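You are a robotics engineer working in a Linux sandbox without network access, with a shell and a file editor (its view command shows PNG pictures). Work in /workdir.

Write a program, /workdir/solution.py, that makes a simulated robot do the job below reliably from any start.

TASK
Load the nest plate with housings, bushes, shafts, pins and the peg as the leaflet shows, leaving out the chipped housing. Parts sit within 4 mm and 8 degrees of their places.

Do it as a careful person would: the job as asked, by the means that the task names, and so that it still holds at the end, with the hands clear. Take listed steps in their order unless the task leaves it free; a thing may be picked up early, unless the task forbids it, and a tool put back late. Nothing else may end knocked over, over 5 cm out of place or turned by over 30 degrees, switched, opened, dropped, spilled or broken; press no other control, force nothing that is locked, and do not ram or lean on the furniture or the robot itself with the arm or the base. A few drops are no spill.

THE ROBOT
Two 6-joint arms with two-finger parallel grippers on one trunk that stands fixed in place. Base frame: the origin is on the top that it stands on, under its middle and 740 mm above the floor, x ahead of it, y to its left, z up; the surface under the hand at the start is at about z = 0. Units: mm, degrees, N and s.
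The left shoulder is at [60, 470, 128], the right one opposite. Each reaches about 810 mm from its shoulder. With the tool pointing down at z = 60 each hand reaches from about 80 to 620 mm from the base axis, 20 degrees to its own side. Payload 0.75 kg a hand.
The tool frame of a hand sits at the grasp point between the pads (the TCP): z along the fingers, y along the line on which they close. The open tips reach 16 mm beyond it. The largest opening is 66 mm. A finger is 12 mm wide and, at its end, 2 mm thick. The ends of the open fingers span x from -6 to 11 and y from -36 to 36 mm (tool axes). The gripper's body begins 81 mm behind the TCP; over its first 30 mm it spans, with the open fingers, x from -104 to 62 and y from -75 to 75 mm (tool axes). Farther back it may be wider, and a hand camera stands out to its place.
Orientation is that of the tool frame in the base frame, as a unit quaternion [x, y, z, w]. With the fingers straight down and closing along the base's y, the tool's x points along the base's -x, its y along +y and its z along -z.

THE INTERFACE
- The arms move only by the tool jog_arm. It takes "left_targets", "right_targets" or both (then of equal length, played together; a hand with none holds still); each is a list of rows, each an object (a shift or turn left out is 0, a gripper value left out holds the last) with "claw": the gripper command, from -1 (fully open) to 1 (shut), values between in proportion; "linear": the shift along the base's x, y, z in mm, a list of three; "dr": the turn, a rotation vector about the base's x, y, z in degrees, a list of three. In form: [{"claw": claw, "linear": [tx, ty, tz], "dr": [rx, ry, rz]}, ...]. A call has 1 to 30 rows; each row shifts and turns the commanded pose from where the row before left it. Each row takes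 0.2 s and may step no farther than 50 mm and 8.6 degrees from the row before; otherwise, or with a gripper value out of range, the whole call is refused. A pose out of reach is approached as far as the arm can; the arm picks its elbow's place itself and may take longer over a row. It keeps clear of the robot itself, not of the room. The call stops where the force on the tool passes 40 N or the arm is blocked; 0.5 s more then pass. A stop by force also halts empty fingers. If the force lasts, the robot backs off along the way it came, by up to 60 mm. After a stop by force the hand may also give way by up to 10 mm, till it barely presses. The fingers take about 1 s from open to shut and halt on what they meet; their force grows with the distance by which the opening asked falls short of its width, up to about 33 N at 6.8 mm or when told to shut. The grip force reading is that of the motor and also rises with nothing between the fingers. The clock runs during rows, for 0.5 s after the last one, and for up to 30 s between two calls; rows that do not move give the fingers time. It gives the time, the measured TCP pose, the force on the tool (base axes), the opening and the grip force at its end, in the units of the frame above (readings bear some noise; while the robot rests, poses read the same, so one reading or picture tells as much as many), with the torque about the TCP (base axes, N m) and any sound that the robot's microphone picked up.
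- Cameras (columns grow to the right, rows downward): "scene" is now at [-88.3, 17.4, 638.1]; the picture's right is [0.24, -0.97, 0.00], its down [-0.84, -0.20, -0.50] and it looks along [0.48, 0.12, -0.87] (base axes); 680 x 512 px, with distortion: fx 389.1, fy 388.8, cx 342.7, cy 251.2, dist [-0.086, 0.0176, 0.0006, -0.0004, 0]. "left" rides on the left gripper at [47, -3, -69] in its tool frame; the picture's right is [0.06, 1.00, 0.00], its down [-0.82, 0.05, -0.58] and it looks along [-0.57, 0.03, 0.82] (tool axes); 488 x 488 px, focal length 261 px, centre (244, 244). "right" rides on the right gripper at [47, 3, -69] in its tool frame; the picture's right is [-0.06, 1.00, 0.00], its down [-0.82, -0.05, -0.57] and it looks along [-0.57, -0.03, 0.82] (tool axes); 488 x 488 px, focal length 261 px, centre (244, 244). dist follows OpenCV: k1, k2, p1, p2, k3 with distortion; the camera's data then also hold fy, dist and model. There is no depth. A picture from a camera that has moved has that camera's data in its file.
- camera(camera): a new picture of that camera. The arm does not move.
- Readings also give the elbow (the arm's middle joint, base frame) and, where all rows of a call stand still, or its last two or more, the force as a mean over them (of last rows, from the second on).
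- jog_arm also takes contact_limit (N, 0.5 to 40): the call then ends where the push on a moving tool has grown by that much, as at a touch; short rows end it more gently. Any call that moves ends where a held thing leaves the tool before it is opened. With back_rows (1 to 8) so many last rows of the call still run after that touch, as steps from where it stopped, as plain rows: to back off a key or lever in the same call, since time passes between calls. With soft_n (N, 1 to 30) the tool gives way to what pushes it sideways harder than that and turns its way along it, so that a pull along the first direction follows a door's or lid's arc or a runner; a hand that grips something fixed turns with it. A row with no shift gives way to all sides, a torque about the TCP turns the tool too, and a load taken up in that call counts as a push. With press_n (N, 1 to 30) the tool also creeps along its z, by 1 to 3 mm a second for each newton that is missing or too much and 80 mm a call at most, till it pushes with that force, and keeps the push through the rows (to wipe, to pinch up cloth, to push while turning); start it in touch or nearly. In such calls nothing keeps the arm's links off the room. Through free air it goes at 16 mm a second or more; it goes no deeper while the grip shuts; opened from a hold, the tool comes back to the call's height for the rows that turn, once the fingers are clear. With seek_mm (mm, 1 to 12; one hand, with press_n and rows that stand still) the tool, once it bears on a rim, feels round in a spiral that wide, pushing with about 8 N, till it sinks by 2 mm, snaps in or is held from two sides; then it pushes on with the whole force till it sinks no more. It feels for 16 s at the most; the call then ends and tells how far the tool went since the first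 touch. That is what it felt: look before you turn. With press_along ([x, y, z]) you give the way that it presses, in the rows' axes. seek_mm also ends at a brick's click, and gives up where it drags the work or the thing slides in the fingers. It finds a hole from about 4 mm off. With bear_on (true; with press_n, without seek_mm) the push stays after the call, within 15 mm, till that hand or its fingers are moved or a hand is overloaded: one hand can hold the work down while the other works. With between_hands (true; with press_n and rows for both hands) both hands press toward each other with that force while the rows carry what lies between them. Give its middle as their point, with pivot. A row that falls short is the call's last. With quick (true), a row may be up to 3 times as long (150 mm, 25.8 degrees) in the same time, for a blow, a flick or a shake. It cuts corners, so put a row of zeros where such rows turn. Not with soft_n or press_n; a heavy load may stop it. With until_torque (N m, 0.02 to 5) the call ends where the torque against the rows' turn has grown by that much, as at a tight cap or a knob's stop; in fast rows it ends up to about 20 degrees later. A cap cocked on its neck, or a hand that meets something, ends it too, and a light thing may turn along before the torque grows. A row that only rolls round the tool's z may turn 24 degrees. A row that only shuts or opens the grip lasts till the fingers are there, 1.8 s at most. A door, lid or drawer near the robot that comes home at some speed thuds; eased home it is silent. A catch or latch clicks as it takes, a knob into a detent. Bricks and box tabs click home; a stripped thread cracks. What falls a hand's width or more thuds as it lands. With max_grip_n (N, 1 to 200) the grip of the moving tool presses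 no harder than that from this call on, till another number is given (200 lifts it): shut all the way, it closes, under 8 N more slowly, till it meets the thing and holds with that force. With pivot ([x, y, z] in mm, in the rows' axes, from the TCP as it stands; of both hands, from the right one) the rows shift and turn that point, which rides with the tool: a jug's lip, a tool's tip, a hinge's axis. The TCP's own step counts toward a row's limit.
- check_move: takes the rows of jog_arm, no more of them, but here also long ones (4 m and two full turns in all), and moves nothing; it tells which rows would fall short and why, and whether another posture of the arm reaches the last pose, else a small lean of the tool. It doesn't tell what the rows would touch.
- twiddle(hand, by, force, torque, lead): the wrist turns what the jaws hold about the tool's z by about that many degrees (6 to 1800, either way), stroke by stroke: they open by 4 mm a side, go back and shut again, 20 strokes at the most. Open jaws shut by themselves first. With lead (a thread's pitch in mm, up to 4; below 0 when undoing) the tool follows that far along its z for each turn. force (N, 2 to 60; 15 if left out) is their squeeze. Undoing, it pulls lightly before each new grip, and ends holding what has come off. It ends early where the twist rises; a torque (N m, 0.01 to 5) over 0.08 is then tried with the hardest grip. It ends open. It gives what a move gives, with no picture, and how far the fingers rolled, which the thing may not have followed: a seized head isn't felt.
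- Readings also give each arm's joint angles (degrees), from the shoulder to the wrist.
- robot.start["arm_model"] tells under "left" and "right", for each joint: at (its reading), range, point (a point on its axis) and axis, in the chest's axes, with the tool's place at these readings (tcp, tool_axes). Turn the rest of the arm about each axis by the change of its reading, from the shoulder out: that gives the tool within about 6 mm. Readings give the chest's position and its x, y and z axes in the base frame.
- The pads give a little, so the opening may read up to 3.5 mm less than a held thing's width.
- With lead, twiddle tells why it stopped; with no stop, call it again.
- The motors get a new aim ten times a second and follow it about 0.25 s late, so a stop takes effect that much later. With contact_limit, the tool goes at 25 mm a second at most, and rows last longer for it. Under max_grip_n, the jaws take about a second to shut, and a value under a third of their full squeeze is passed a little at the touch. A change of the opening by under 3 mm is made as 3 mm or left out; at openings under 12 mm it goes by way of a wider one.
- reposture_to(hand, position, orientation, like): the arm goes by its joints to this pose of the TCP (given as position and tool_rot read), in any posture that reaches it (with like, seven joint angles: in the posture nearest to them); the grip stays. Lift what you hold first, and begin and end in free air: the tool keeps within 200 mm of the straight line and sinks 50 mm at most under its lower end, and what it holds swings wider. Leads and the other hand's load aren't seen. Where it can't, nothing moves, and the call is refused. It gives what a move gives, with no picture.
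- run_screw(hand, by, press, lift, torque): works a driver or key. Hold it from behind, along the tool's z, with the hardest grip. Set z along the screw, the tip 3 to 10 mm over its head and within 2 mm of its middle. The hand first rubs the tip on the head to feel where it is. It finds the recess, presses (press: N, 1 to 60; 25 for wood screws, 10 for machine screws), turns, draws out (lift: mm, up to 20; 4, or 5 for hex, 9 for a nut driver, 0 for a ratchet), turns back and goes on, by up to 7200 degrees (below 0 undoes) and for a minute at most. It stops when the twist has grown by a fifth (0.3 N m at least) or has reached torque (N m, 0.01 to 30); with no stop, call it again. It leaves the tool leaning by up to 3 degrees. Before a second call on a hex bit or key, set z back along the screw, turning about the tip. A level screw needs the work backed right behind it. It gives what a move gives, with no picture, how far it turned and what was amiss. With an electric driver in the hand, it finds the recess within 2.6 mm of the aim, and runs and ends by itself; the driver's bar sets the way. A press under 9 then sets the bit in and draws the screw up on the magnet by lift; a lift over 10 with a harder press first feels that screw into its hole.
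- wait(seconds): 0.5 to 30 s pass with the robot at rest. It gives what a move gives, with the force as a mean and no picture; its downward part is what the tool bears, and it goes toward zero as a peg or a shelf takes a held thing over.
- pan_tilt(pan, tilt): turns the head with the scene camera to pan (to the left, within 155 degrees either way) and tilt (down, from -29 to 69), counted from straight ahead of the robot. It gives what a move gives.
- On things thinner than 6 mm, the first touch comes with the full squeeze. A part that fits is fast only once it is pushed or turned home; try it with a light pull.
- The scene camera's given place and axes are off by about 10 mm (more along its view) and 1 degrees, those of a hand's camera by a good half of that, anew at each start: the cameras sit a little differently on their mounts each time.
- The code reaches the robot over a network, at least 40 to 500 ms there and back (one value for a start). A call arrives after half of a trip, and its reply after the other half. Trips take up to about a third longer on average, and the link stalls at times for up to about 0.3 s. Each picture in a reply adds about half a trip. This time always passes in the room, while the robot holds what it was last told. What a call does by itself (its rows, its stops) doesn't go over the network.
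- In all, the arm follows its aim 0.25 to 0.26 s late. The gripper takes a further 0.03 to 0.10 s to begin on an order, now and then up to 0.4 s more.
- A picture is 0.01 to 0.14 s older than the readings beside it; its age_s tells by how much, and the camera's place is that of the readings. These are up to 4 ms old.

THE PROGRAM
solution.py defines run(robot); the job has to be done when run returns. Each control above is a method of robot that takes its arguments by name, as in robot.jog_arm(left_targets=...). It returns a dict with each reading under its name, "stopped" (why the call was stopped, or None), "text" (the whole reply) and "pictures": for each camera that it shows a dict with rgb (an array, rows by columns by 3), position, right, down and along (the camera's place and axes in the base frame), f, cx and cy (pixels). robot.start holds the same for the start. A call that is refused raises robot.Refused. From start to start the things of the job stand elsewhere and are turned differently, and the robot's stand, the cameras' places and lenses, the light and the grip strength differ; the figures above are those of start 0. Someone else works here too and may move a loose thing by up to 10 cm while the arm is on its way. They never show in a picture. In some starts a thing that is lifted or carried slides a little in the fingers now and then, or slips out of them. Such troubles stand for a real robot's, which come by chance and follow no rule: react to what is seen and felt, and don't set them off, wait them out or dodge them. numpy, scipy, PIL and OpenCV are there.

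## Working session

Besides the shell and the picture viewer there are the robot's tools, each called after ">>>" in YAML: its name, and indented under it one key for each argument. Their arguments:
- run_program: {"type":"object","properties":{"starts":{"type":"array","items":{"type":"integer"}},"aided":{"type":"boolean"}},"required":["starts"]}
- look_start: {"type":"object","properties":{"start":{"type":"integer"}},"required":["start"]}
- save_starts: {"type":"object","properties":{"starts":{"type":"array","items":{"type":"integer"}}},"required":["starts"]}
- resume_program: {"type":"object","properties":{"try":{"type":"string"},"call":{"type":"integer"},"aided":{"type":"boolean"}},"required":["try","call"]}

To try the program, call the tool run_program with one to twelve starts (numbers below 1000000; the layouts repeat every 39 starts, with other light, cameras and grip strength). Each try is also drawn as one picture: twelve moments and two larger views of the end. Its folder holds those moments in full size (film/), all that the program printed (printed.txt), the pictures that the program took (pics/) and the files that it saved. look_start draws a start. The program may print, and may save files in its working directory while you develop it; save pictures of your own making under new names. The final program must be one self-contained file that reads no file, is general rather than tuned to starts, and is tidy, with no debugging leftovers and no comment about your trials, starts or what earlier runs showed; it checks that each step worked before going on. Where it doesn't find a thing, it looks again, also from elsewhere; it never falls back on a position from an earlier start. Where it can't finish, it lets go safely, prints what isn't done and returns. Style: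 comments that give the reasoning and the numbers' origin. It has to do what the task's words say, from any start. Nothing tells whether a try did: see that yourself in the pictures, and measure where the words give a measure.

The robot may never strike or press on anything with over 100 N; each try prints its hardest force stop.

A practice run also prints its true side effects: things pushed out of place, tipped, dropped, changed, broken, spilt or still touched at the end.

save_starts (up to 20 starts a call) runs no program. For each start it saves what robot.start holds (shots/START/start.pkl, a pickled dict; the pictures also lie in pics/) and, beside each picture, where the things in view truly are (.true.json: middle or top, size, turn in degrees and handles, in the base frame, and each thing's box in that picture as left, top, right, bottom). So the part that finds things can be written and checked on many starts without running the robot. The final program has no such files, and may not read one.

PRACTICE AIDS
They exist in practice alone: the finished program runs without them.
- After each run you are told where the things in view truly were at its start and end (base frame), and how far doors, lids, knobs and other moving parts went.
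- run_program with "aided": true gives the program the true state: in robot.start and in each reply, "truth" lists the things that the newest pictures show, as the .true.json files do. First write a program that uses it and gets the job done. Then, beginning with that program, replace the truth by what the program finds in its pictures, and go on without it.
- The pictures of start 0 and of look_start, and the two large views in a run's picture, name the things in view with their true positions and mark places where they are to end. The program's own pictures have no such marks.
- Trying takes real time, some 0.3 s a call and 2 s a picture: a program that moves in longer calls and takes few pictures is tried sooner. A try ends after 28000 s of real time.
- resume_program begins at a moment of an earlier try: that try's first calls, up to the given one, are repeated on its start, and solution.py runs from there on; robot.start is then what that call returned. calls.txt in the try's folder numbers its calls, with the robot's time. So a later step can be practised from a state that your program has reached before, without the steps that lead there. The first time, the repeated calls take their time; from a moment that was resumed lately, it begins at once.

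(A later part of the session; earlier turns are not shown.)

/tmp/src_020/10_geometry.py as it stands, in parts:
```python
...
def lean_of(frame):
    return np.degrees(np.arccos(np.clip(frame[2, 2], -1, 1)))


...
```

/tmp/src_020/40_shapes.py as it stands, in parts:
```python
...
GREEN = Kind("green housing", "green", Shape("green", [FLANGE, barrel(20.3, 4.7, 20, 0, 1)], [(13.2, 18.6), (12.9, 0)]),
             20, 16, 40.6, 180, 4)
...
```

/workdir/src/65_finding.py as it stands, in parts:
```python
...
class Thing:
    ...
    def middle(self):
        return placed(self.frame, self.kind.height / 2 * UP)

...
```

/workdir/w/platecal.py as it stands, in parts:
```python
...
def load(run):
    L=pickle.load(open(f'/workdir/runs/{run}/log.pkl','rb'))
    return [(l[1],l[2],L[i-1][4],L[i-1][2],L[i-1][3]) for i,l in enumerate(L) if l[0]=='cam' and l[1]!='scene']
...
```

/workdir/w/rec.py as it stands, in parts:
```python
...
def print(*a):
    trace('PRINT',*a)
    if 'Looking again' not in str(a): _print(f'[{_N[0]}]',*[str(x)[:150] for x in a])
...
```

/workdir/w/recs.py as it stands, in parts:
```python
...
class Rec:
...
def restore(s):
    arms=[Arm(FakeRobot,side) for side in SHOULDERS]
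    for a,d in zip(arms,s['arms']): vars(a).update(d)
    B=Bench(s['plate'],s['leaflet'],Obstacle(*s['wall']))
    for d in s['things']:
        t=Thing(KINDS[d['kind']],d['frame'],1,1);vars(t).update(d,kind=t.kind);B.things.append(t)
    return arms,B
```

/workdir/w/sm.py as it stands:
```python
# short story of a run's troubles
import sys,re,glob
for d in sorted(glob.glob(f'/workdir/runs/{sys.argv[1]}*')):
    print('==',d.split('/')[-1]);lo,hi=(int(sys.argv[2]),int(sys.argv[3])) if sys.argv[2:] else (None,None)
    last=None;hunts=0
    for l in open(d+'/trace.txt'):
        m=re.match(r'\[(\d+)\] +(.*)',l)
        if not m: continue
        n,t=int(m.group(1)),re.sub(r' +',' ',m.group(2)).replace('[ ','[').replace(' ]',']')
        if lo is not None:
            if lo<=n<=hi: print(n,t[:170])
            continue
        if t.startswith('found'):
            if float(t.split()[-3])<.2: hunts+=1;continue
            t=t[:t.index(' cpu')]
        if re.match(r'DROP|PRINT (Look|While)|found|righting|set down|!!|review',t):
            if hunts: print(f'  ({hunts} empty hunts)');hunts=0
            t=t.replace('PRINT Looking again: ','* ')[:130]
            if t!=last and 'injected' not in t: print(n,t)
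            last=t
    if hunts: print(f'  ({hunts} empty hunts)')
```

```bash
cd /workdir && python3 w/sm.py 025_start151 30 215 | grep -v "held\|descend\|plunge\|grasp miss\| seat \[" | cut -c1-150;  python3 w/sm.py 025_start156 36 50; cat > /tmp/a.py <<'E'
exec(open('/workdir/w/recs.py').read())
np.set_printoptions(precision=1,suppress=True,linewidth=200)
S=pickle.load(open('/workdir/runs/025_start151/states.pkl','rb'))
for n in sorted(S)[:14]:
    arms,B=restore(S[n]);print(n,[(t.middle[:2].round().tolist(),round(t.rating,2),t.whole,t.seat,round(lean_of(t.frame))) for t in B.things if t.kind is GREEN])
R=Rec('025_start151')
for n in (35,56,110,170,200):
    while R.log[n][0]!='camera': n+=1
    print(n,[(x['name'][:3],x.get('centre')) for x in R.log[n][2]['truth'] if 'chipped' in x['name']])
E
python3 /tmp/a.py
```

```text
== 025_start151
30 leaflet [585.4 -47.4] 0.33 0.79
36 corners [np.True_, None, np.True_, np.True_]
38 corners [None, np.True_, np.True_, np.True_]
38 DROP stage green housing lay [182.3 151.2 10.]
41 close look [-0.5 1.6 -0.] 0.00
41 PRINT Looking again: a green housing has gone from under the hand.
48 hunt green housing [182.3 151.2 0.] 3
48 found [118.6 168.9 10.] lean 0.00 0.93 cpu 2.84
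54 hunt green housing [118.6 168.9 0.] 3
54 found [119.1 168.2 10.] lean 0.00 0.90 cpu 3.00
54 review 0
54 green housing left [448.8 199.2] -> A1
56 corners [np.True_, np.True_, np.True_, np.False_]
56 PRINT Looking again: a chipped housing stays where it is.
56 green housing left [324.3 520.3] -> A1
58 corners [np.True_, np.True_, np.True_, np.True_]
58 plan 5.28 [267.6 9.6 24. -23.3 0.] [515.3 -52.2 38.2 22.5 0.]
60 close look [0.7 -0.1 0.1] 0.97
63 width 39.70
80 seen green housing A1 [1.1 0.5 -0. -0. 0. 0.2] 0.94 [1.]
80 green housing left [593. 379.7] -> B2
82 corners [np.True_, np.True_, None, np.True_]
84 corners [np.True_, None, np.True_, np.True_]
84 plan 7.12 [538.9 -10. 25.6 -28.8 15.] [542.5 -65.2 39.8 20.5 15.]
87 close look [1.1 0.1 0.1] 0.94
90 width 39.60
104 seen green housing B2 [-0.3 1.3 -0. 0. -0. 0.] 0.91 [1.]
104 green housing right [119.2 168.] -> A3
107 corners [np.True_, None, np.True_, np.True_]
109 corners [np.True_, None, np.True_, np.True_]
111 corners [np.True_, None, None, np.True_]
111 PRINT Looking again: the right hand has no free way.
111 green housing right [122.4 170.7] -> A3
113 corners [np.True_, None, np.True_, np.True_]
115 corners [np.True_, None, np.True_, np.True_]
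117 corners [np.True_, None, None, np.True_]
117 PRINT Looking again: the right hand has no free way.
117 green housing right [122.4 170.7] -> A3
119 corners [np.True_, None, np.True_, np.True_]
121 corners [np.True_, None, np.True_, np.True_]
123 corners [np.True_, None, np.True_, np.True_]
123 PRINT Looking again: the right hand has no free way.
123 green housing right [122.2 170.6] -> A3
125 corners [np.True_, None, np.True_, np.True_]
127 corners [np.True_, None, np.True_, np.True_]
129 corners [np.True_, None, None, np.True_]
129 PRINT Looking again: the right hand has no free way.
129 green housing right [122.4 170.4] -> A3
131 corners [np.True_, None, np.True_, np.True_]
133 corners [np.True_, None, np.True_, np.True_]
135 corners [np.True_, None, None, np.True_]
135 PRINT Looking again: the right hand has no free way.
135 green housing right [122.2 170.5] -> A3
137 corners [np.True_, None, np.True_, np.True_]
139 corners [np.True_, None, np.True_, np.True_]
141 corners [np.True_, None, None, np.True_]
141 PRINT Looking again: the right hand has no free way.
141 green housing right [122.5 170.8] -> A3
143 corners [np.True_, None, np.True_, np.True_]
145 corners [np.True_, None, np.True_, np.True_]
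147 corners [np.True_, None, None, np.True_]
147 PRINT Looking again: the right hand has no free way.
147 green housing right [122.2 170.5] -> A3
149 corners [np.True_, None, np.True_, np.True_]
151 corners [np.True_, None, np.True_, np.True_]
153 corners [np.True_, None, None, np.True_]
153 PRINT Looking again: the right hand has no free way.
153 green housing right [122.5 170.4] -> A3
155 corners [np.True_, None, np.True_, np.True_]
157 corners [np.True_, None, np.True_, np.True_]
159 corners [np.True_, None, None, np.True_]
159 PRINT Looking again: the right hand has no free way.
159 green housing right [122.3 171.] -> A3
161 corners [np.True_, None, np.True_, np.True_]
163 corners [np.True_, None, np.True_, np.True_]
165 corners [np.True_, None, None, np.True_]
165 PRINT Looking again: the right hand has no free way.
165 righting green housing 0.00 left [309.6 -78.2 23.9 5. 0.] [389.5 -74.8 23.8 -0.2 0.]
169 close look [-1.4 -3. 0.2] 0.33
169 PRINT Looking again: a green housing has gone from under the hand.
176 hunt green housing [122.1 171. 0.] 3
176 found [118.7 168.5 10.] lean 0.00 0.92 cpu 2.75
183 review 3
183 seen green housing A1 [0.9 1. 0.4 0.1 0. 0.5] 0.94 [0.3 1. 0.2]
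183 seen green housing B2 [-0.3 1. -0.1 0. 0. -0.2] 0.79 [1. 0.9 1.]
183 green housing right [119.3 168.1] -> A3
185 corners [np.True_, np.True_, np.True_, None]
187 corners [np.True_, np.True_, np.True_, None]
189 corners [np.False_, np.True_, np.True_, None]
189 PRINT Looking again: a chipped housing stays where it is.
192 leaflet [585.4 -47.4] 0.33 0.79
== 025_start156
36 corners [np.True_, np.True_, np.True_, np.True_]
36 DROP stage green housing lay [146. 162.5 10.]
39 close look [0.4 -0.3 0.] 0.95
40 descend 1 [-0.1 0.4 -1.4]
41 grasp miss [-0.2 0.2 -0.2]
42 width 43.20
43 PRINT Looking again: the fingers missed a green housing.
50 hunt green housing [146.4 162.2 0.] 3
50 seen green housing B2 [0.1 3.1 -0.1 0. -0. -0.] 0.04 [0.8 0.1 1.]
50 found [137.8 162.2 10.] lean 0.00 0.91 cpu 2.80
50 review 0
50 green housing left [418.9 486.8] -> B2
34 [([593.0, 380.0], np.float64(0.84), None, None, 0), ([324.0, 520.0], np.float64(0.87), None, None, 0), ([184.0, 153.0], np.float64(1.0), None, None, 0), ([449.0, 199.0], np.float64(0.78), None, None, 0)]
38 [([593.0, 380.0], np.float64(0.84), None, None, 0), ([324.0, 520.0], np.float64(0.87), None, None, 0), ([449.0, 199.0], np.float64(0.78), None, None, 0), ([182.0, 151.0], np.float64(0.9), True, None, 0)]
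41 [([593.0, 380.0], np.float64(0.84), None, None, 0), ([324.0, 520.0], np.float64(0.87), None, None, 0), ([449.0, 199.0], np.float64(0.78), None, None, 0)]
54 [([593.0, 380.0], np.float64(0.84), None, None, 0), ([324.0, 520.0], np.float64(0.87), None, None, 0), ([449.0, 199.0], np.float64(0.78), None, None, 0), ([119.0, 168.0], np.float64(0.76), None, None, 0)]
56 [([593.0, 380.0], np.float64(0.84), None, None, 0), ([324.0, 520.0], np.float64(0.87), None, None, 0), ([119.0, 168.0], np.float64(0.76), None, None, 0), ([446.0, 200.0], np.float64(0.8), False, None, 0)]
80 [([593.0, 380.0], np.float64(0.84), None, None, 0), ([119.0, 168.0], np.float64(0.76), None, None, 0), ([446.0, 200.0], np.float64(0.8), False, None, 0), ([370.0, 66.0], np.float64(0.98), True, 'A1', 0)]
104 [([119.0, 168.0], np.float64(0.76), None, None, 0), ([446.0, 200.0], np.float64(0.8), False, None, 0), ([370.0, 66.0], np.float64(0.98), True, 'A1', 0), ([286.0, -21.0], np.float64(0.93), True, 'B2', 0)]
111 [([446.0, 200.0], np.float64(0.8), False, None, 0), ([370.0, 66.0], np.float64(0.98), True, 'A1', 0), ([286.0, -21.0], np.float64(0.93), True, 'B2', 0), ([122.0, 171.0], np.float64(0.9), None, None, 0)]
117 [([446.0, 200.0], np.float64(0.8), False, None, 0), ([370.0, 66.0], np.float64(0.98), True, 'A1', 0), ([286.0, -21.0], np.float64(0.93), True, 'B2', 0), ([122.0, 171.0], np.float64(0.95), None, None, 0)]
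123 [([446.0, 200.0], np.float64(0.8), False, None, 0), ([370.0, 66.0], np.float64(0.98), True, 'A1', 0), ([286.0, -21.0], np.float64(0.93), True, 'B2', 0), ([122.0, 171.0], np.float64(0.91), None, None, 0)]
129 [([446.0, 200.0], np.float64(0.8), False, None, 0), ([370.0, 66.0], np.float64(0.98), True, 'A1', 0), ([286.0, -21.0], np.float64(0.93), True, 'B2', 0), ([122.0, 170.0], np.float64(0.93), None, None, 0)]
135 [([446.0, 200.0], np.float64(0.8), False, None, 0), ([370.0, 66.0], np.float64(0.98), True, 'A1', 0), ([286.0, -21.0], np.float64(0.93), True, 'B2', 0), ([122.0, 170.0], np.float64(0.94), None, None, 0)]
141 [([446.0, 200.0], np.float64(0.8), False, None, 0), ([370.0, 66.0], np.float64(0.98), True, 'A1', 0), ([286.0, -21.0], np.float64(0.93), True, 'B2', 0), ([122.0, 171.0], np.float64(0.94), None, None, 0)]
147 [([446.0, 200.0], np.float64(0.8), False, None, 0), ([370.0, 66.0], np.float64(0.98), True, 'A1', 0), ([286.0, -21.0], np.float64(0.93), True, 'B2', 0), ([122.0, 170.0], np.float64(0.94), None, None, 0)]
35 [('chi', [445.0, 195.0, 10.0])]
57 []
110 []
171 []
201 []
```

```bash
cd /workdir && wc -l src/* && cat build.py
```

```text
   101 src/10_geometry.py
   179 src/20_arm.py
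   199 src/30_view.py
   184 src/40_shapes.py
   110 src/50_room.py
    71 src/60_calibration.py
   305 src/65_finding.py
   266 src/70_planning.py
   623 src/80_job.py
  2038 total
import sys,glob
parts=sorted(glob.glob('/workdir/src/*.py'))+sys.argv[1:]
text=''.join(open(p).read() for p in parts).rstrip()+'\n'
if not sys.argv[1:]: text=''.join(l for l in text.splitlines(True) if not l.rstrip().endswith('#D'))
open('/workdir/solution.py','w').write(text)
```

```bash
cd /workdir && cat src/80_job*
```

```text
# ---------------------------------------------------------------- the job

# Looking at these spots, which are about 200 mm apart, the hands see all of the bench that they reach.
LOOKOUTS = [np.array([x, side * y, 0]) for side in (1, -1)
            for x, y in ((330, 250), (520, 130), (560, 400), (400, 600), (150, 640), (130, 230), (250, 60), (80, 110))]


def aligned(tool, held, frame, period):
    """The tool pose, with the least turn from this one, that brings the held part upright to that pose."""
    part = tool @ held
    righting = Rotation.align_vectors([UP], [part[:3, 2]])[0].as_matrix()
    rotation = about_z(wrapped(yaw_of(frame) - bearing(righting @ part[:3, 0]), period) if period else 0) @ righting
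    return pose(frame[:3, 3] - rotation @ part[:3, 3], rotation) @ tool


def lowest_point(thing, frame):
    return np.vstack(thing.kind.shape.bodies_at(frame))[:, 2].min()


def hovering(tool):
    """The pose raised until the fingertips, which reach up to 18 mm below the TCP, clear everything."""
    return above(tool, tool[2, 3] - 18)


class Job:
    def __init__(self, robot):
        self.robot, self.arms = robot, [Arm(robot, side) for side in SHOULDERS]
        self.bench, self.working, self.head_error = None, None, pose()
        # The part that is being moved, until it is seen to rest again, and its pose in the tool frame
        # as it was taken and as last seen.
        self.load, self.taken, self.held = None, None, None
        self.missing = []  # parts to be looked for, each as its kind and last known place
        self.mishap = None  # where a part fell that has not been found since
        self.searched = set()  # the kinds that have been searched for since one last went missing
        self.troubled = False  # something may have upset the plate since it was last reviewed
        self.reviewed = False  # nothing has been added to the plate since then
        self.bumped = False  # a hand has met something that was not thought to be there

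    # ---- getting about

    @staticmethod
    def parking(arm):
        """Beside the shoulder and so high that the arm hides nothing of the bench from the head."""
        side = np.sign(arm.shoulder[1])
        return hand_pose([270, 520 * side, 320], 15 * side)

    def holds(self, arm):
        return self.load is not None and arm.opening == 0 and arm.width > 5

    def roomy(self, tool):
        return clearance(placed(tool, gripper_points(OPEN)), self.bench.fixtures) > 15

    def travel(self, arm, goal, opening=None):
        """Go high over the bench, and arrive with the fingers at that opening. One arm works at a time."""
        if self.working is not arm:
            self.park()
            self.working = arm
        load = self.load.kind.shape.bodies_at(self.held) if self.holds(arm) else []
        lowest = placed(arm.tool, np.vstack([gripper_points(arm.width), *load]))[:, 2].min()
        if lowest < OVER_ALL - 8:
            arm.move(above(arm.tool, lowest))
        if opening and opening < arm.opening:
            arm.set_fingers(opening)
        elif opening and self.roomy(arm.tool):
            arm.opening = opening
        points = np.vstack([gripper_points(max(arm.opening, arm.width)), *load])
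        for _ in range(2):
            if not arm.command_known:
                arm.reset_to(arm.command)
            if arm.follow(paced(route(arm, goal, points, self.bench.obstacles()), 35)):
                break
        else:
            raise Setback(f"the {arm.side} arm fell short of its goal")
        if opening and opening != arm.opening:
            arm.set_fingers(opening)

    def park(self):
        if self.working:
            self.travel(self.working, self.parking(self.working))
            self.working = None

    # ---- looking

    def head_view(self, pan):
        self.robot.pan_tilt(pan=pan, tilt=58)
        picture = self.robot.camera(camera="scene")["pictures"]["scene"]
        return View(picture, camera_pose(picture) @ self.head_error)

    def correct_head(self, view, plate):
        """The plate's known pose corrects that of the head camera, which is some 10 mm and a degree off."""
        seen = fit([view], Plate(), shifted(best_match(view, Plate.pattern(), plate, (32, 32, 0))[0], Plate.TOP * UP),
                   [10, 10, 10, 0.5, 0.5, 2], (4, 2.5, 2, 2)).frame
        change = inverse(view.frame) @ plate @ inverse(seen) @ view.frame
        view.frame, self.head_error = view.frame @ change, self.head_error @ change

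    def find_leaflet(self, view, plate):
        """The leaflet's pose and the pegboard behind it, or None."""
        leaflet, score = best_match(view, leaflet_pattern(), plate @ standing(220, 0), (144, 304, 24))
        trace("leaflet", leaflet[:2, 3], yaw_of(leaflet), score)  #D
        return (leaflet, wall_behind(view, leaflet)) if score > 0.5 else None

    def set_up(self):
        """Find plate and leaflet, calibrate both arms on the plate, and survey the bench."""
        for arm in self.arms:
            arm.reset_to(arm.joints_for(self.parking(arm)))
        for pan in (0, 25, -25):
            overview = self.head_view(pan)
            plate, score = best_match(overview, Plate.pattern(), standing(320, 0), (176, 448, 32))
            if score > 0.7:
                plate = shifted(plate, Plate.TOP * UP)
                self.correct_head(overview, plate)
                if background := self.find_leaflet(overview, plate):
                    self.bench = Bench(plate, *background)
                    break
        else:
            raise Setback("the plate or the leaflet is not in sight")
        sightings, views = [], []
        unknown_parts = [Obstacle(pose(), (2000, 2000), 0, SHAFT.height + 5)]
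        for arm in self.arms:
            for viewpoint in VIEWPOINTS:
                tool = facing(arm, plate[:3, 3], *viewpoint, self.bench.obstacles() + unknown_parts)
                if tool is not None and sum(s.arm is arm for s in sightings) < 5:
                    self.travel(arm, tool)
                    views.append((arm, arm.joints, arm.look()))
                    sightings += sight_plate(arm, views[-1][2], plate)
                    plate = calibrate(self.arms, sightings, plate)
            if sum(s.arm is arm for s in sightings) < 3:
                raise Setback(f"the {arm.side} hand's camera does not make out the plate")
            self.park()
            sightings += sight_fingertips(arm, arm.look())
        plate = calibrate(self.arms, sightings, plate)
        trace("calibrated", plate[:2, 3], yaw_of(plate), [(s.arm.side[0], int(s.of_plate)) for s in sightings])  #D
        self.correct_head(overview, plate)
        self.bench.plate = plate
        self.survey_from_head()
        for arm, joints, view in views:
            view.frame = arm.camera_at(joints, arm.errors)
            self.bench.scan(view, plate[:2, 3], 300)

    def survey_from_head(self):
        """Look all over the bench, beginning with the leaflet, whose stand is loose too."""
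        self.park()
        self.bumped, bench = False, self.bench
        for pan, y, reach in ((0, 0, 480), (40, 400, 380), (-40, -400, 380)):
            view = self.head_view(pan)
            if pan == 0:
                bench.leaflet, bench.wall = self.find_leaflet(view, bench.plate) or (bench.leaflet, bench.wall)
            bench.scan(view, np.array([360, y]), np.array([420, reach]))

    def views_of(self, arm, spot, swings, distance, height):
        """Pictures of a spot with a hand camera, from those of the sides that the arm can get to."""
        views = []
        for swing in swings:
            tool = facing(arm, np.r_[spot[:2], 0], swing, distance, height, self.bench.obstacles())
            if tool is not None:
                self.travel(arm, tool, OPEN)
                views.append(arm.look())
        return views

    def nearest_arm(self, spot):
        """The working arm is kept unless the other one is much nearer."""
        return min(self.arms, key=lambda arm: apart(pose(spot), pose(arm.shoulder)) - 80 * (arm is self.working))

    def candidates(self, kind):
        return [thing for thing in self.bench.loose(kind) if thing.whole is not False]

    def views_round(self, spot):
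        return self.views_of(self.nearest_arm(spot), spot, (-70, 0, 70), 50, 150)

    def hunt(self, kind, spot):
        """Look round a spot from three sides for a part that may lie in any way, even in a seat."""
        for centred_on_it in (False, True):
            views = self.views_round(spot)
            trace("hunt", kind.name, spot, len(views))  #D
            for seat in open_seats(self.bench, kind):
                frame = seen_in(self.bench, views, kind, seat) if apart(seat.frame, pose(spot)) < 150 else None
                if frame is not None:
                    self.note_seated(Thing(kind, frame, 1.0, 0.0), seat)
                    return
            if not views:
                return
            thing = self.bench.find_astray(views, kind, spot)
            # Clutter rates up to 0.15. The fingers hide some of each picture, so what is off the middle gets a second look.
            if thing.rating < 0.2 or centred_on_it or (apart(pose(thing.middle), pose(spot)) < 40 and thing.rating > SURE):
                break
            spot = thing.middle * [1, 1, 0]
        if thing.rating > 0.35:
            seats = [seat for seat in open_seats(self.bench, kind) if sits_in(seat, kind, thing.frame)]
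            if seats:
                self.note_seated(thing, seats[0])
            else:
                self.bench.things.append(thing)
        for view in views:
            self.bench.scan(view, spot[:2], 150)

    def lacking(self, kind):
        return len(self.candidates(kind)) < len(open_seats(self.bench, kind))

    def search(self, kind):
        """Look again until enough parts of a kind are known: from the head, then all over with the hands."""
        self.searched.add(kind)
        self.survey_from_head()
        if self.mishap is None:
            # A part that merely was overlooked stands upright, and one picture finds it.
            # Housings tend to lie on the left and the other parts on the right.
            spots = sorted(LOOKOUTS, key=lambda spot: (spot[1] > 0) != bool(kind.period))
            for spot in spots:
                if self.lacking(kind):
                    for view in self.views_of(self.arms[int(spot[1] < 0)], spot, [0], 60, 190):
                        self.bench.scan(view, spot[:2], 200)
        else:
            spots = sorted(LOOKOUTS, key=lambda spot: np.linalg.norm(spot - self.mishap))
        for spot in spots:
            if self.lacking(kind):
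                self.hunt(kind, spot)

    def unseen(self, stack, views):
        """Measure a nest's parts anew, from the bottom up; returns those that are not seen home."""
        lost = []
        for thing in stack:
            seat = seat_in(self.bench, thing.kind, thing.seat)
            # A shaft hides most of its bush, which cannot go anywhere without it.
            covered = thing.kind is BUSH and thing is not stack[-1]
            frame = seat.frame if covered else seen_in(self.bench, views, thing.kind, seat)
            if frame is None:
                lost.append(thing)
            else:
                thing.frame = standing(*frame[:2, 3], seat.frame[2, 3], yaw_of(frame))
        return lost

    def review(self):
        """Look the plate over. A part that is not seen home, even from close by, counts as missing."""
        stacks = [sorted(self.bench.in_nest(nest), key=lambda thing: list(STEPS).index(thing.kind))
                  for nest in [*Plate.NESTS, "READY"] if self.bench.in_nest(nest)]
        overview = self.views_round(placed(self.bench.plate, Plate.CORNERS.mean(0))) if stacks else []
        trace("review", len(overview))  #D
        for stack in stacks:
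            doubtful = self.unseen(stack, overview)
            for thing in self.unseen(stack, self.views_round(stack[0].middle)) if doubtful else []:
                if thing in doubtful:
                    self.miss(thing)
        self.troubled, self.reviewed = False, True

    def miss(self, thing):
        if thing in self.bench.things:
            self.bench.things.remove(thing)
        self.missing.append((thing.kind, thing.middle * [1, 1, 0]))
        self.searched.discard(thing.kind)

    def inspect(self, arm, thing, view):
        """Tell whether a green housing is whole, from more sides if its boss hides a corner."""
        first, seen = thing.frame, set()
        further = (other for swing in (70, -70, 0) for other in self.views_of(arm, thing.middle, [swing], 30, 120))
        for view in itertools.chain([view], further):
            self.bench.scan(view, thing.middle, 100)
            if thing not in self.bench.things:
                return
            corners = flange_corners(view, thing.frame)
            trace("corners", corners)  #D
            # Corners are told apart by where they point, as the fit may turn the housing half round.
            places = placed(inverse(first) @ thing.frame, [[24, 19, 0], [24, -19, 0], [-24, -19, 0], [-24, 19, 0]])
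            seen |= {tuple(place[:2] > 0) for place, there in zip(places, corners) if there}
            if False in corners or len(seen) == 4:
                thing.whole = False not in corners
                return
        if all(other.whole is not False for other in self.bench.things):
            raise Setback("a green housing could not be seen all round")
        thing.whole = True  # only one is chipped

    # ---- picking

    def descend(self, arm, point, spot, tolerance):
        """Lower a point of the tool to a spot, then trim with the wrist until it is within tolerance sideways."""
        for trim in range(4):
            miss = spot - placed(arm.tool, point)
            if trim and np.hypot(*miss[:2]) < tolerance:
                break
            arm.move(shifted(arm.swung(point, spot), min(miss[2], 0) * UP), 10)
        trace("  descend", trim, spot - placed(arm.tool, point))  #D

    def hover(self, plan):
        """Go to above a part. Fingers that are wide open hide least of it, but there may be no room for that."""
        goal = hovering(plan.pick)
        self.travel(plan.arm, goal, OPEN if self.roomy(goal) else opening_for(plan.width))

    def approach(self, arm, thing, seat):
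        """Hover over a part, make sure of it and of its neighbours, and return the plan for it."""
        self.hover(plan_move(self.bench, arm, thing, seat))
        view = arm.look()
        self.bench.scan(view, thing.middle, 130)
        if thing in self.bench.things and thing.whole is None:
            self.inspect(arm, thing, view)
        if thing not in self.bench.things:
            if self.lacking(thing.kind):
                self.miss(thing)
            raise Setback(f"a {thing.kind.name} is not where it was")
        if thing.kind in (BUSH, PEG) and not thing.seen_round:
            # From above these look much alike either way up.
< truncated lines 299-342 >
... 0, 1])))
        middle = placed(held, kind.height / 2 * UP)
        self.taken = self.held = pose(middle * [1, 0, 1], squaring) @ shifted(held, -middle)
        # Straight up and slowly at first, as a shaft stands 15 mm deep in its rack.
        arm.move(shifted(arm.tool, 22 * UP), 8, free=False)

    def shove(self, thing, plan):
        """Push a lying part out of a tight place. It may roll on, so it counts as missing."""
        arm = plan.arm
        self.travel(arm, hovering(plan.pick), OPEN / 8)
        arm.set_fingers(0)
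        self.descend(arm, PAD, placed(plan.pick, PAD) + 25 * UP, 1.0)
        arm.move(shifted(arm.tool, (plan.pick - arm.tool)[2, 3] * UP), 6, free=False)
        thing.frame = shifted(thing.frame, (plan.place - plan.pick)[:3, 3])
        self.mishap, self.troubled = thing.middle, True
        self.miss(thing)
        arm.move(plan.place, 3, free=False)
        arm.move(hovering(arm.tool))

    # ---- placing

    def sight_seat(self, view, kind, seat):
        """Measure a seat anew, by the part that has its hole or else by the plate; None if that is not seen."""
        plate = self.bench.plate
        if seat.host:
            host = seat.host.kind
            seat.host.frame = standing(*seat.host.frame[:2, 3], Plate.TOP + LEVELS[host][0], yaw_of(seat.host.frame))
            found = fit([view], seated_shape(host), seat.host.frame,
                        [2, 2, 0.3, 0.05, 0.05, 2 if host.period else 0.01])
            trace("  host", found.frame[:3, 3] - seat.host.frame[:3, 3], found.support, found.count)  #D
            if found.support < 0.5:
                return None
            seat.host.frame = found.frame
            return seat_on(plate, kind, seat.nest, seat.host)
        view = view.without([body for thing in self.bench.things for body in thing.bodies])
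        if kind is PEG:
            shape, centre = Socket(), pose(Plate.SOCKET)
        else:
            shape, centre = Plate([nest for nest in Plate.NESTS if not self.bench.in_nest(nest)]), pose()
        found = fit([view], shape, plate @ centre, [2, 2, 0.3, 0.1, 0.1, 0.3], (5, 3, 2, 2))
        trace("  seat", (found.frame @ inverse(centre))[:3, 3] - plate[:3, 3], found.support, found.count)  #D
        return seat_on(found.frame @ inverse(centre), kind, seat.nest, None) if found.support > 0.6 else None

    def sight_load(self, arm, shape):
        """Measure how the part sits in the fingers now; returns the rest of the picture."""
        kind = self.load.kind
        if not self.holds(arm):
            raise Setback(f"a {kind.name} slipped out of the fingers")
        view, guess = arm.look(), arm.tool @ self.taken
        # In the fingers a part can slide down and swing about the closing line, but hardly move otherwise.
        # For one that was taken lying, down has been ahead as well.
        pivot = inverse(guess) @ standing(*placed(arm.tool, PAD), heading_of(arm.tool))
        slides = range(0, int(kind.height - kind.grip) + 7, 3)
        found = best_fit([view], shape, [shifted(guess, -slide * UP) for slide in slides],
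                         [2 if self.load.astray else 0.5, 0.5, 4, 0.4, 3, 1.5], (6, 3, 2, 2), pivot)
        trace("  held", step_between(guess @ pivot, found.frame @ pivot), found.support, found.count)  #D
        if found.support > 0.5:
            self.held = inverse(arm.tool) @ found.frame
        return view.without(kind.shape.bodies_at(arm.tool @ self.held), 3)

    def sight_both(self, arm, seat):
        """Measure the held part and its seat in one picture, so that the arm's errors cancel."""
        kind = self.load.kind
        return self.sight_seat(self.sight_load(arm, BUSH_TOP if kind is BUSH else kind.shape), kind, seat)

    def plunge(self, arm, aim, level, tolerance):
        """Lower the held part's foot to a level; False if something holds it up by more than the tolerance.

        The soft arm presses with about 1 N for each mm that it stays short. The chamfers are too
        rough to guide a part in, so one that bears on a rim is led round in small circles till it drops.
        """
        foot = self.held[:3, 3]
        arm.move(shifted(arm.swung(foot, aim), (level - placed(arm.tool, foot)[2]) * UP), 4, free=False)
        trace("  plunge", placed(arm.tool, foot) - np.r_[aim[:2], level])  #D
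        if placed(arm.tool, foot)[2] > level + 3.5:
            # Pressing drifts the foot away from the arm, so the circles begin on the near side.
            ring = [aim + 2 * about_z(heading_of(arm.tool) + angle)[:, 0] for angle in range(180, 901, 45)]
            arm.follow([arm.swung(foot, spot) for spot in ring + [aim]], free=False)
            trace("  wiggled", placed(arm.tool, foot) - np.r_[aim[:2], level])  #D
        return placed(arm.tool, foot)[2] < level + tolerance

    def insert(self, arm, seat, offset):
        """Line the part up over the mouth, aside by an offset, and lower it; returns the seat and whether it went in."""
        kind = self.load.kind
        for height in (30, 14):
            tool = aligned(arm.tool, self.held, seat.frame, kind.period)
            arm.move(shifted(tool, (seat.mouth + height - seat.frame[2, 3]) * UP))
            seat = self.sight_both(arm, seat) or seat
        foot, aim = self.held[:3, 3], seat.frame[:3, 3] + about_z(heading_of(arm.tool)) @ np.r_[offset, 0]
        self.descend(arm, foot, np.r_[aim[:2], seat.mouth + 6], 0.6)
        # The fingertips stay above the mouth, so a bush, whose flange they reach past, drops the last of the way.
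        tips = placed(arm.tool, np.vstack(finger_bodies(arm.width)))[:, 2].min() - placed(arm.tool, foot)[2]
        bottom = max(aim[2] - 1, seat.mouth + 1 - tips)
        # In stages, as a bush has a ledge 7.6 mm down its bore.
        for level in [level for level in (seat.mouth - 7, seat.mouth - 15) if level > bottom + 3] + [bottom]:
            # At the bottom it is the floor that stops a part, and the arm's height may be 4 mm off.
            if not self.plunge(arm, aim, level, 6 if level == bottom else 3.5):
                arm.move(shifted(arm.tool, (seat.mouth + 8 - placed(arm.tool, foot)[2]) * UP), 8, free=False)
                return seat, False
        return seat, True

    def release(self, arm):
        """Let go where the part stands, and return a picture of it from above."""
        self.load.frame = arm.tool @ self.held
        arm.set_fingers(opening_for(arm.width + 1.5))
        arm.move(shifted(arm.tool, 25 * UP), 10)
        if self.roomy(hovering(arm.tool)):
            arm.opening = OPEN
        arm.move(hovering(arm.tool))
        return arm.look()

    def note_seated(self, thing, seat):
        thing.frame = standing(*thing.frame[:2, 3], seat.frame[2, 3], yaw_of(thing.frame))
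        thing.seat, thing.astray, thing.whole, self.reviewed = seat.nest, False, True, False
        self.bench.things.append(thing)

    def seat_load(self, plan, seat):
        """Carry the held part to its seat, put it in, and see that it is home."""
        arm, thing, kind = plan.arm, self.load, self.load.kind
        self.travel(arm, above(aligned(plan.place, self.held, seat.frame, kind.period), seat.frame[2, 3]))
        sighted = self.sight_both(arm, seat)
        if seat.host and not sighted and not self.reviewed:
            raise Setback(f"the {seat.host.kind.name} in {seat.nest} is not as it was left")
        seat = sighted or seat
        # The circles find a hole from 1.6 mm off; the offsets double that.
        for offset in ((0, 0), (0, 0), (-2, 0), (2, 0), (0, 2), (0, -2)):
            seat, inside = self.insert(arm, seat, offset)
            if inside:
                break
        else:
            raise Setback(f"a {kind.name} would not go into {seat.nest}")
        view = self.release(arm)
        seat = self.sight_seat(view.without(kind.shape.bodies_at(seat.frame), 3), kind, seat) or seat
        frame = seen_in(self.bench, [view], kind, seat)
        if frame is None:
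            raise Setback(f"a {kind.name} does not seem to sit in {seat.nest}")
        thing.frame, self.load = frame, None
        self.note_seated(thing, seat)

    def set_down(self, plan):
        """Put the held part on the bare bench. Unless it is then seen to stand, it counts as missing."""
        arm, thing, kind = plan.arm, self.load, self.load.kind
        self.travel(arm, above(plan.place, lowest_point(thing, plan.place @ self.held)))
        arm.move(shifted(plan.place, (28 - lowest_point(thing, plan.place @ self.held)) * UP))
        self.sight_load(arm, kind.shape)
        upright = lean_of(plan.place @ self.taken) < 15
        tool = aligned(arm.tool, self.held, arm.tool @ self.held, 0) if upright else arm.tool
        arm.move(shifted(tool, (10 - lowest_point(thing, tool @ self.held)) * UP))
        # 2.5 mm cover the error of the height, and press with as many newtons at most.
        arm.move(shifted(arm.tool, (-2.5 - lowest_point(thing, arm.tool @ self.held)) * UP), 4, free=False)
        view = self.bench.masked(self.release(arm), kind)
        frame, sureness = measure(view, kind, kind.shape, standing(*thing.frame[:2, 3], 0, yaw_of(thing.frame)))
        trace("  set down", frame[:3, 3] - thing.frame[:3, 3], lean_of(thing.frame), sureness)  #D
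        self.load = None
        if upright and sureness > SURE:
            thing.frame, thing.rating, thing.astray = frame, sureness, False
            thing.distance = np.linalg.norm(thing.middle - view.eye)
            self.bench.things.append(thing)
        else:
            self.mishap = thing.middle
            self.miss(thing)

    # ---- the steps

    def recover(self):
        """A move did not end as planned. A part that is still held is set down; any other is to be looked for."""
        arm, thing = self.working, self.load
        self.troubled = True
        if self.holds(arm):
            arm.set_fingers(0)  # emptied fingers take a second to shut
        if self.holds(arm):
            plans = (plan_aside(self.bench, arm, thing, self.held, arm.width, tilt)
                     for tilt in (polar(arm, arm.tool)[4], 0, 20))
            plan = next((plan for plan in plans if plan.arm), None)
            if not plan:
                raise Setback(f"there is no room to set a {thing.kind.name} down")
            self.set_down(plan)
            return
        if arm.opening == 0:
            thing.frame = arm.tool @ self.held
        self.load, self.mishap = None, thing.middle
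        self.miss(thing)
        arm.move(hovering(arm.tool))

    def carry(self, arm, thing, seat):
        trace(thing.kind.name, arm.side, thing.frame[:2, 3], "->", seat.nest or seat.frame[:2, 3])  #D
        thing.setbacks += 1
        plan = self.approach(arm, thing, seat)
        trace("  plan", plan.cost, polar(arm, plan.pick), polar(arm, plan.place))  #D
        self.pick(thing, plan)
        if seat.nest:
            self.seat_load(plan, seat)
        else:
            self.set_down(plan)
            thing.setbacks = 0

    def move_one(self, things):
        """Bring one of these parts on. One that has gone astray comes first, as it may be in the others' way."""
        fallen = [thing for thing in things if lean_of(thing.frame) > FALLEN]
        upright = [thing for thing in things if thing not in fallen]
        for thing in fallen:
            if (plan := plan_righting(self.bench, self.arms, thing)).arm:
                trace("righting", thing.kind.name, plan.cost, plan.arm.side, polar(plan.arm, plan.pick), polar(plan.arm, plan.place))  #D
                self.pick(thing, plan)
                return self.set_down(plan)
        for group in filter(None, ([thing for thing in upright if thing.astray], upright)):
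            if move := next_move(self.bench, self.arms, group, open_seats(self.bench, group[0].kind)):
                return self.carry(*move)
        for thing in fallen:
            if (plan := plan_shove(self.bench, self.arms, thing)).arm:
                trace("righting by shove", thing.kind.name, plan.cost, plan.arm.side, polar(plan.arm, plan.pick), plan.place[:3, 3] - plan.pick[:3, 3])  #D
                return self.shove(thing, plan)
        for thing in fallen or upright:
            self.miss(thing)
        raise Setback(f"no hand can get at a {things[0].kind.name}")

    def advance(self, kind):
        """Make the next move of that kind's step; False if no such part is to be found."""
        if not self.lacking(kind):
            self.mishap = None
        if self.lacking(kind) and kind not in self.searched:
            self.search(kind)
        elif self.candidates(kind):
            self.move_one(self.candidates(kind))
        else:
            return False
        return True

    def to_do(self):
        """What the plate still lacks, in the leaflet's order."""
        filled = [(thing.kind, thing.seat) for thing in self.bench.things] if self.bench else []
        return [(kind, nest) for kind, (_, nests) in STEPS.items() for nest in nests if (kind, nest) not in filled]

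    def work(self):
        """Do the most urgent thing, over and over, until all is done or 25 of them bring no progress."""
        least, tries, ready = len(self.to_do()), 0, False
        while tries < 25:
            try:
                if not ready:
                    tries += 7
                    self.set_up()
                    tries, ready = 0, True
                elif self.load:
                    self.recover()
                elif self.bumped:
                    self.survey_from_head()
                elif self.missing:
                    self.hunt(*self.missing.pop(0))
                elif self.troubled or not (self.to_do() or self.reviewed):
                    self.review()
                elif not self.to_do() or not self.advance(self.to_do()[0][0]):
                    return
            except Setback as setback:
                print(f"Looking again: {setback}.")
                if self.working:
                    self.working.shunned.append(self.working.tool)
                    self.bumped |= "force" in str(self.working.stopped) or "blocked" in str(self.working.stopped)
            tries = 0 if len(self.to_do()) < least else tries + 1
            least = min(least, len(self.to_do()))

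    def finish(self):
        """Put down what is held, take the hands away, and say how things stand."""
        for _ in range(3):
            try:
                if self.load:
                    self.recover()
                self.park()
                break
            except Setback as setback:
                print(f"While clearing up: {setback}.")
        for kind, nest in self.to_do():
            print(f"Not done: no {kind.name} is seated in {nest}.")
        if not self.to_do():
            print("The plate is loaded." if self.reviewed else "The plate is loaded, but could not be looked over.")


def run(robot):
    job = Job(robot)
    try:
        job.work()
    finally:
        job.finish()
```

```bash
cd /workdir && sed -n 283,348p src/80_job.py
```

```text
        goal = hovering(plan.pick)
        self.travel(plan.arm, goal, OPEN if self.roomy(goal) else opening_for(plan.width))

    def approach(self, arm, thing, seat):
        """Hover over a part, make sure of it and of its neighbours, and return the plan for it."""
        self.hover(plan_move(self.bench, arm, thing, seat))
        view = arm.look()
        self.bench.scan(view, thing.middle, 130)
        if thing in self.bench.things and thing.whole is None:
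            self.inspect(arm, thing, view)
        if thing not in self.bench.things:
            if self.lacking(thing.kind):
                self.miss(thing)
            raise Setback(f"a {thing.kind.name} is not where it was")
        if thing.kind in (BUSH, PEG) and not thing.seen_round:
            # From above these look much alike either way up.
            upright, inverted = (measure(self.bench.masked(view, thing.kind), thing.kind, thing.kind.shape, frame)[1]
                                 for frame in (thing.frame, upside_down(thing.kind, thing.frame)))
            if inverted > upright - 0.05:
                self.miss(thing)
                raise Setback(f"a {thing.kind.name} may be standing on its head")
        plan = plan_move(self.bench, arm, thing, seat)
        if not thing.whole or plan.cost == np.inf:
            raise Setback("a chipped housing stays where it is" if not thing.whole else "no room for the fingers")
        return plan

    def pick(self, thing, plan):
        """Take the part and lift it clear of what it stood on."""
        arm, kind = plan.arm, thing.kind
        change = step_between(arm.tool, hovering(plan.pick))
        if np.linalg.norm(change[:3]) > 15 or np.linalg.norm(change[3:]) > 8:
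            self.hover(plan)
        self.bench.things.remove(thing)
        self.load, pad = thing, placed(plan.pick, PAD)
        # The last look is taken with the tips 8 mm over the part.
        arm.opening = opening_for(plan.width)
        arm.move(shifted(plan.pick, (np.vstack(thing.bodies)[:, 2].max() + 16 - pad[2]) * UP))
        shape = kind.shape if thing.astray else self.bench.resting(kind, thing.frame)[1]
        frame, sureness = measure(self.bench.masked(arm.look(), kind), kind, shape, thing.frame)
        trace("  close look", frame[:3, 3] - thing.frame[:3, 3], sureness)  #D
        if sureness < 0.35 or apart(frame, thing.frame) > 8:
            if not thing.astray:
                raise Setback(f"a {kind.name} has gone from under the hand")
            frame = thing.frame  # among other parts, one picture tells less than the three that found it
        pad, thing.frame = placed(frame @ inverse(thing.frame), pad), frame
        self.descend(arm, PAD, pad + 6 * UP, 1.5)
        arm.move(shifted(arm.swung(PAD, pad), (pad - placed(arm.tool, PAD)) * UP), 6)
        trace("  grasp miss", placed(inverse(arm.tool), pad) - PAD)  #D
        if np.linalg.norm(pad - placed(arm.tool, PAD)) > 7:
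            raise Setback(f"the hand does not get down to a {kind.name}")
        before, self.held = arm.tool, inverse(arm.tool) @ frame
        arm.set_fingers(0)
        trace("  width", arm.width)  #D
        # The pads give by about 1.5 mm.
        if abs(arm.width + 1.5 - plan.width) > 4:
            arm.set_fingers(opening_for(max(plan.width, arm.width)))
            raise Setback(f"the fingers missed a {kind.name}")
        # The hand creeps while it shuts. It then centres the part between the fingers and squares it to them.
        held = inverse(nudged(before, 0.7 * step_between(before, arm.tool))) @ frame
        squaring = turned(np.degrees(np.cross(held[:3, 2], held[:3, 2] * [1, 0, 1])))
        middle = placed(held, kind.height / 2 * UP)
        self.taken = self.held = pose(middle * [1, 0, 1], squaring) @ shifted(held, -middle)
        # Straight up and slowly at first, as a shaft stands 15 mm deep in its rack.
        arm.move(shifted(arm.tool, 22 * UP), 8, free=False)

    def shove(self, thing, plan):
```

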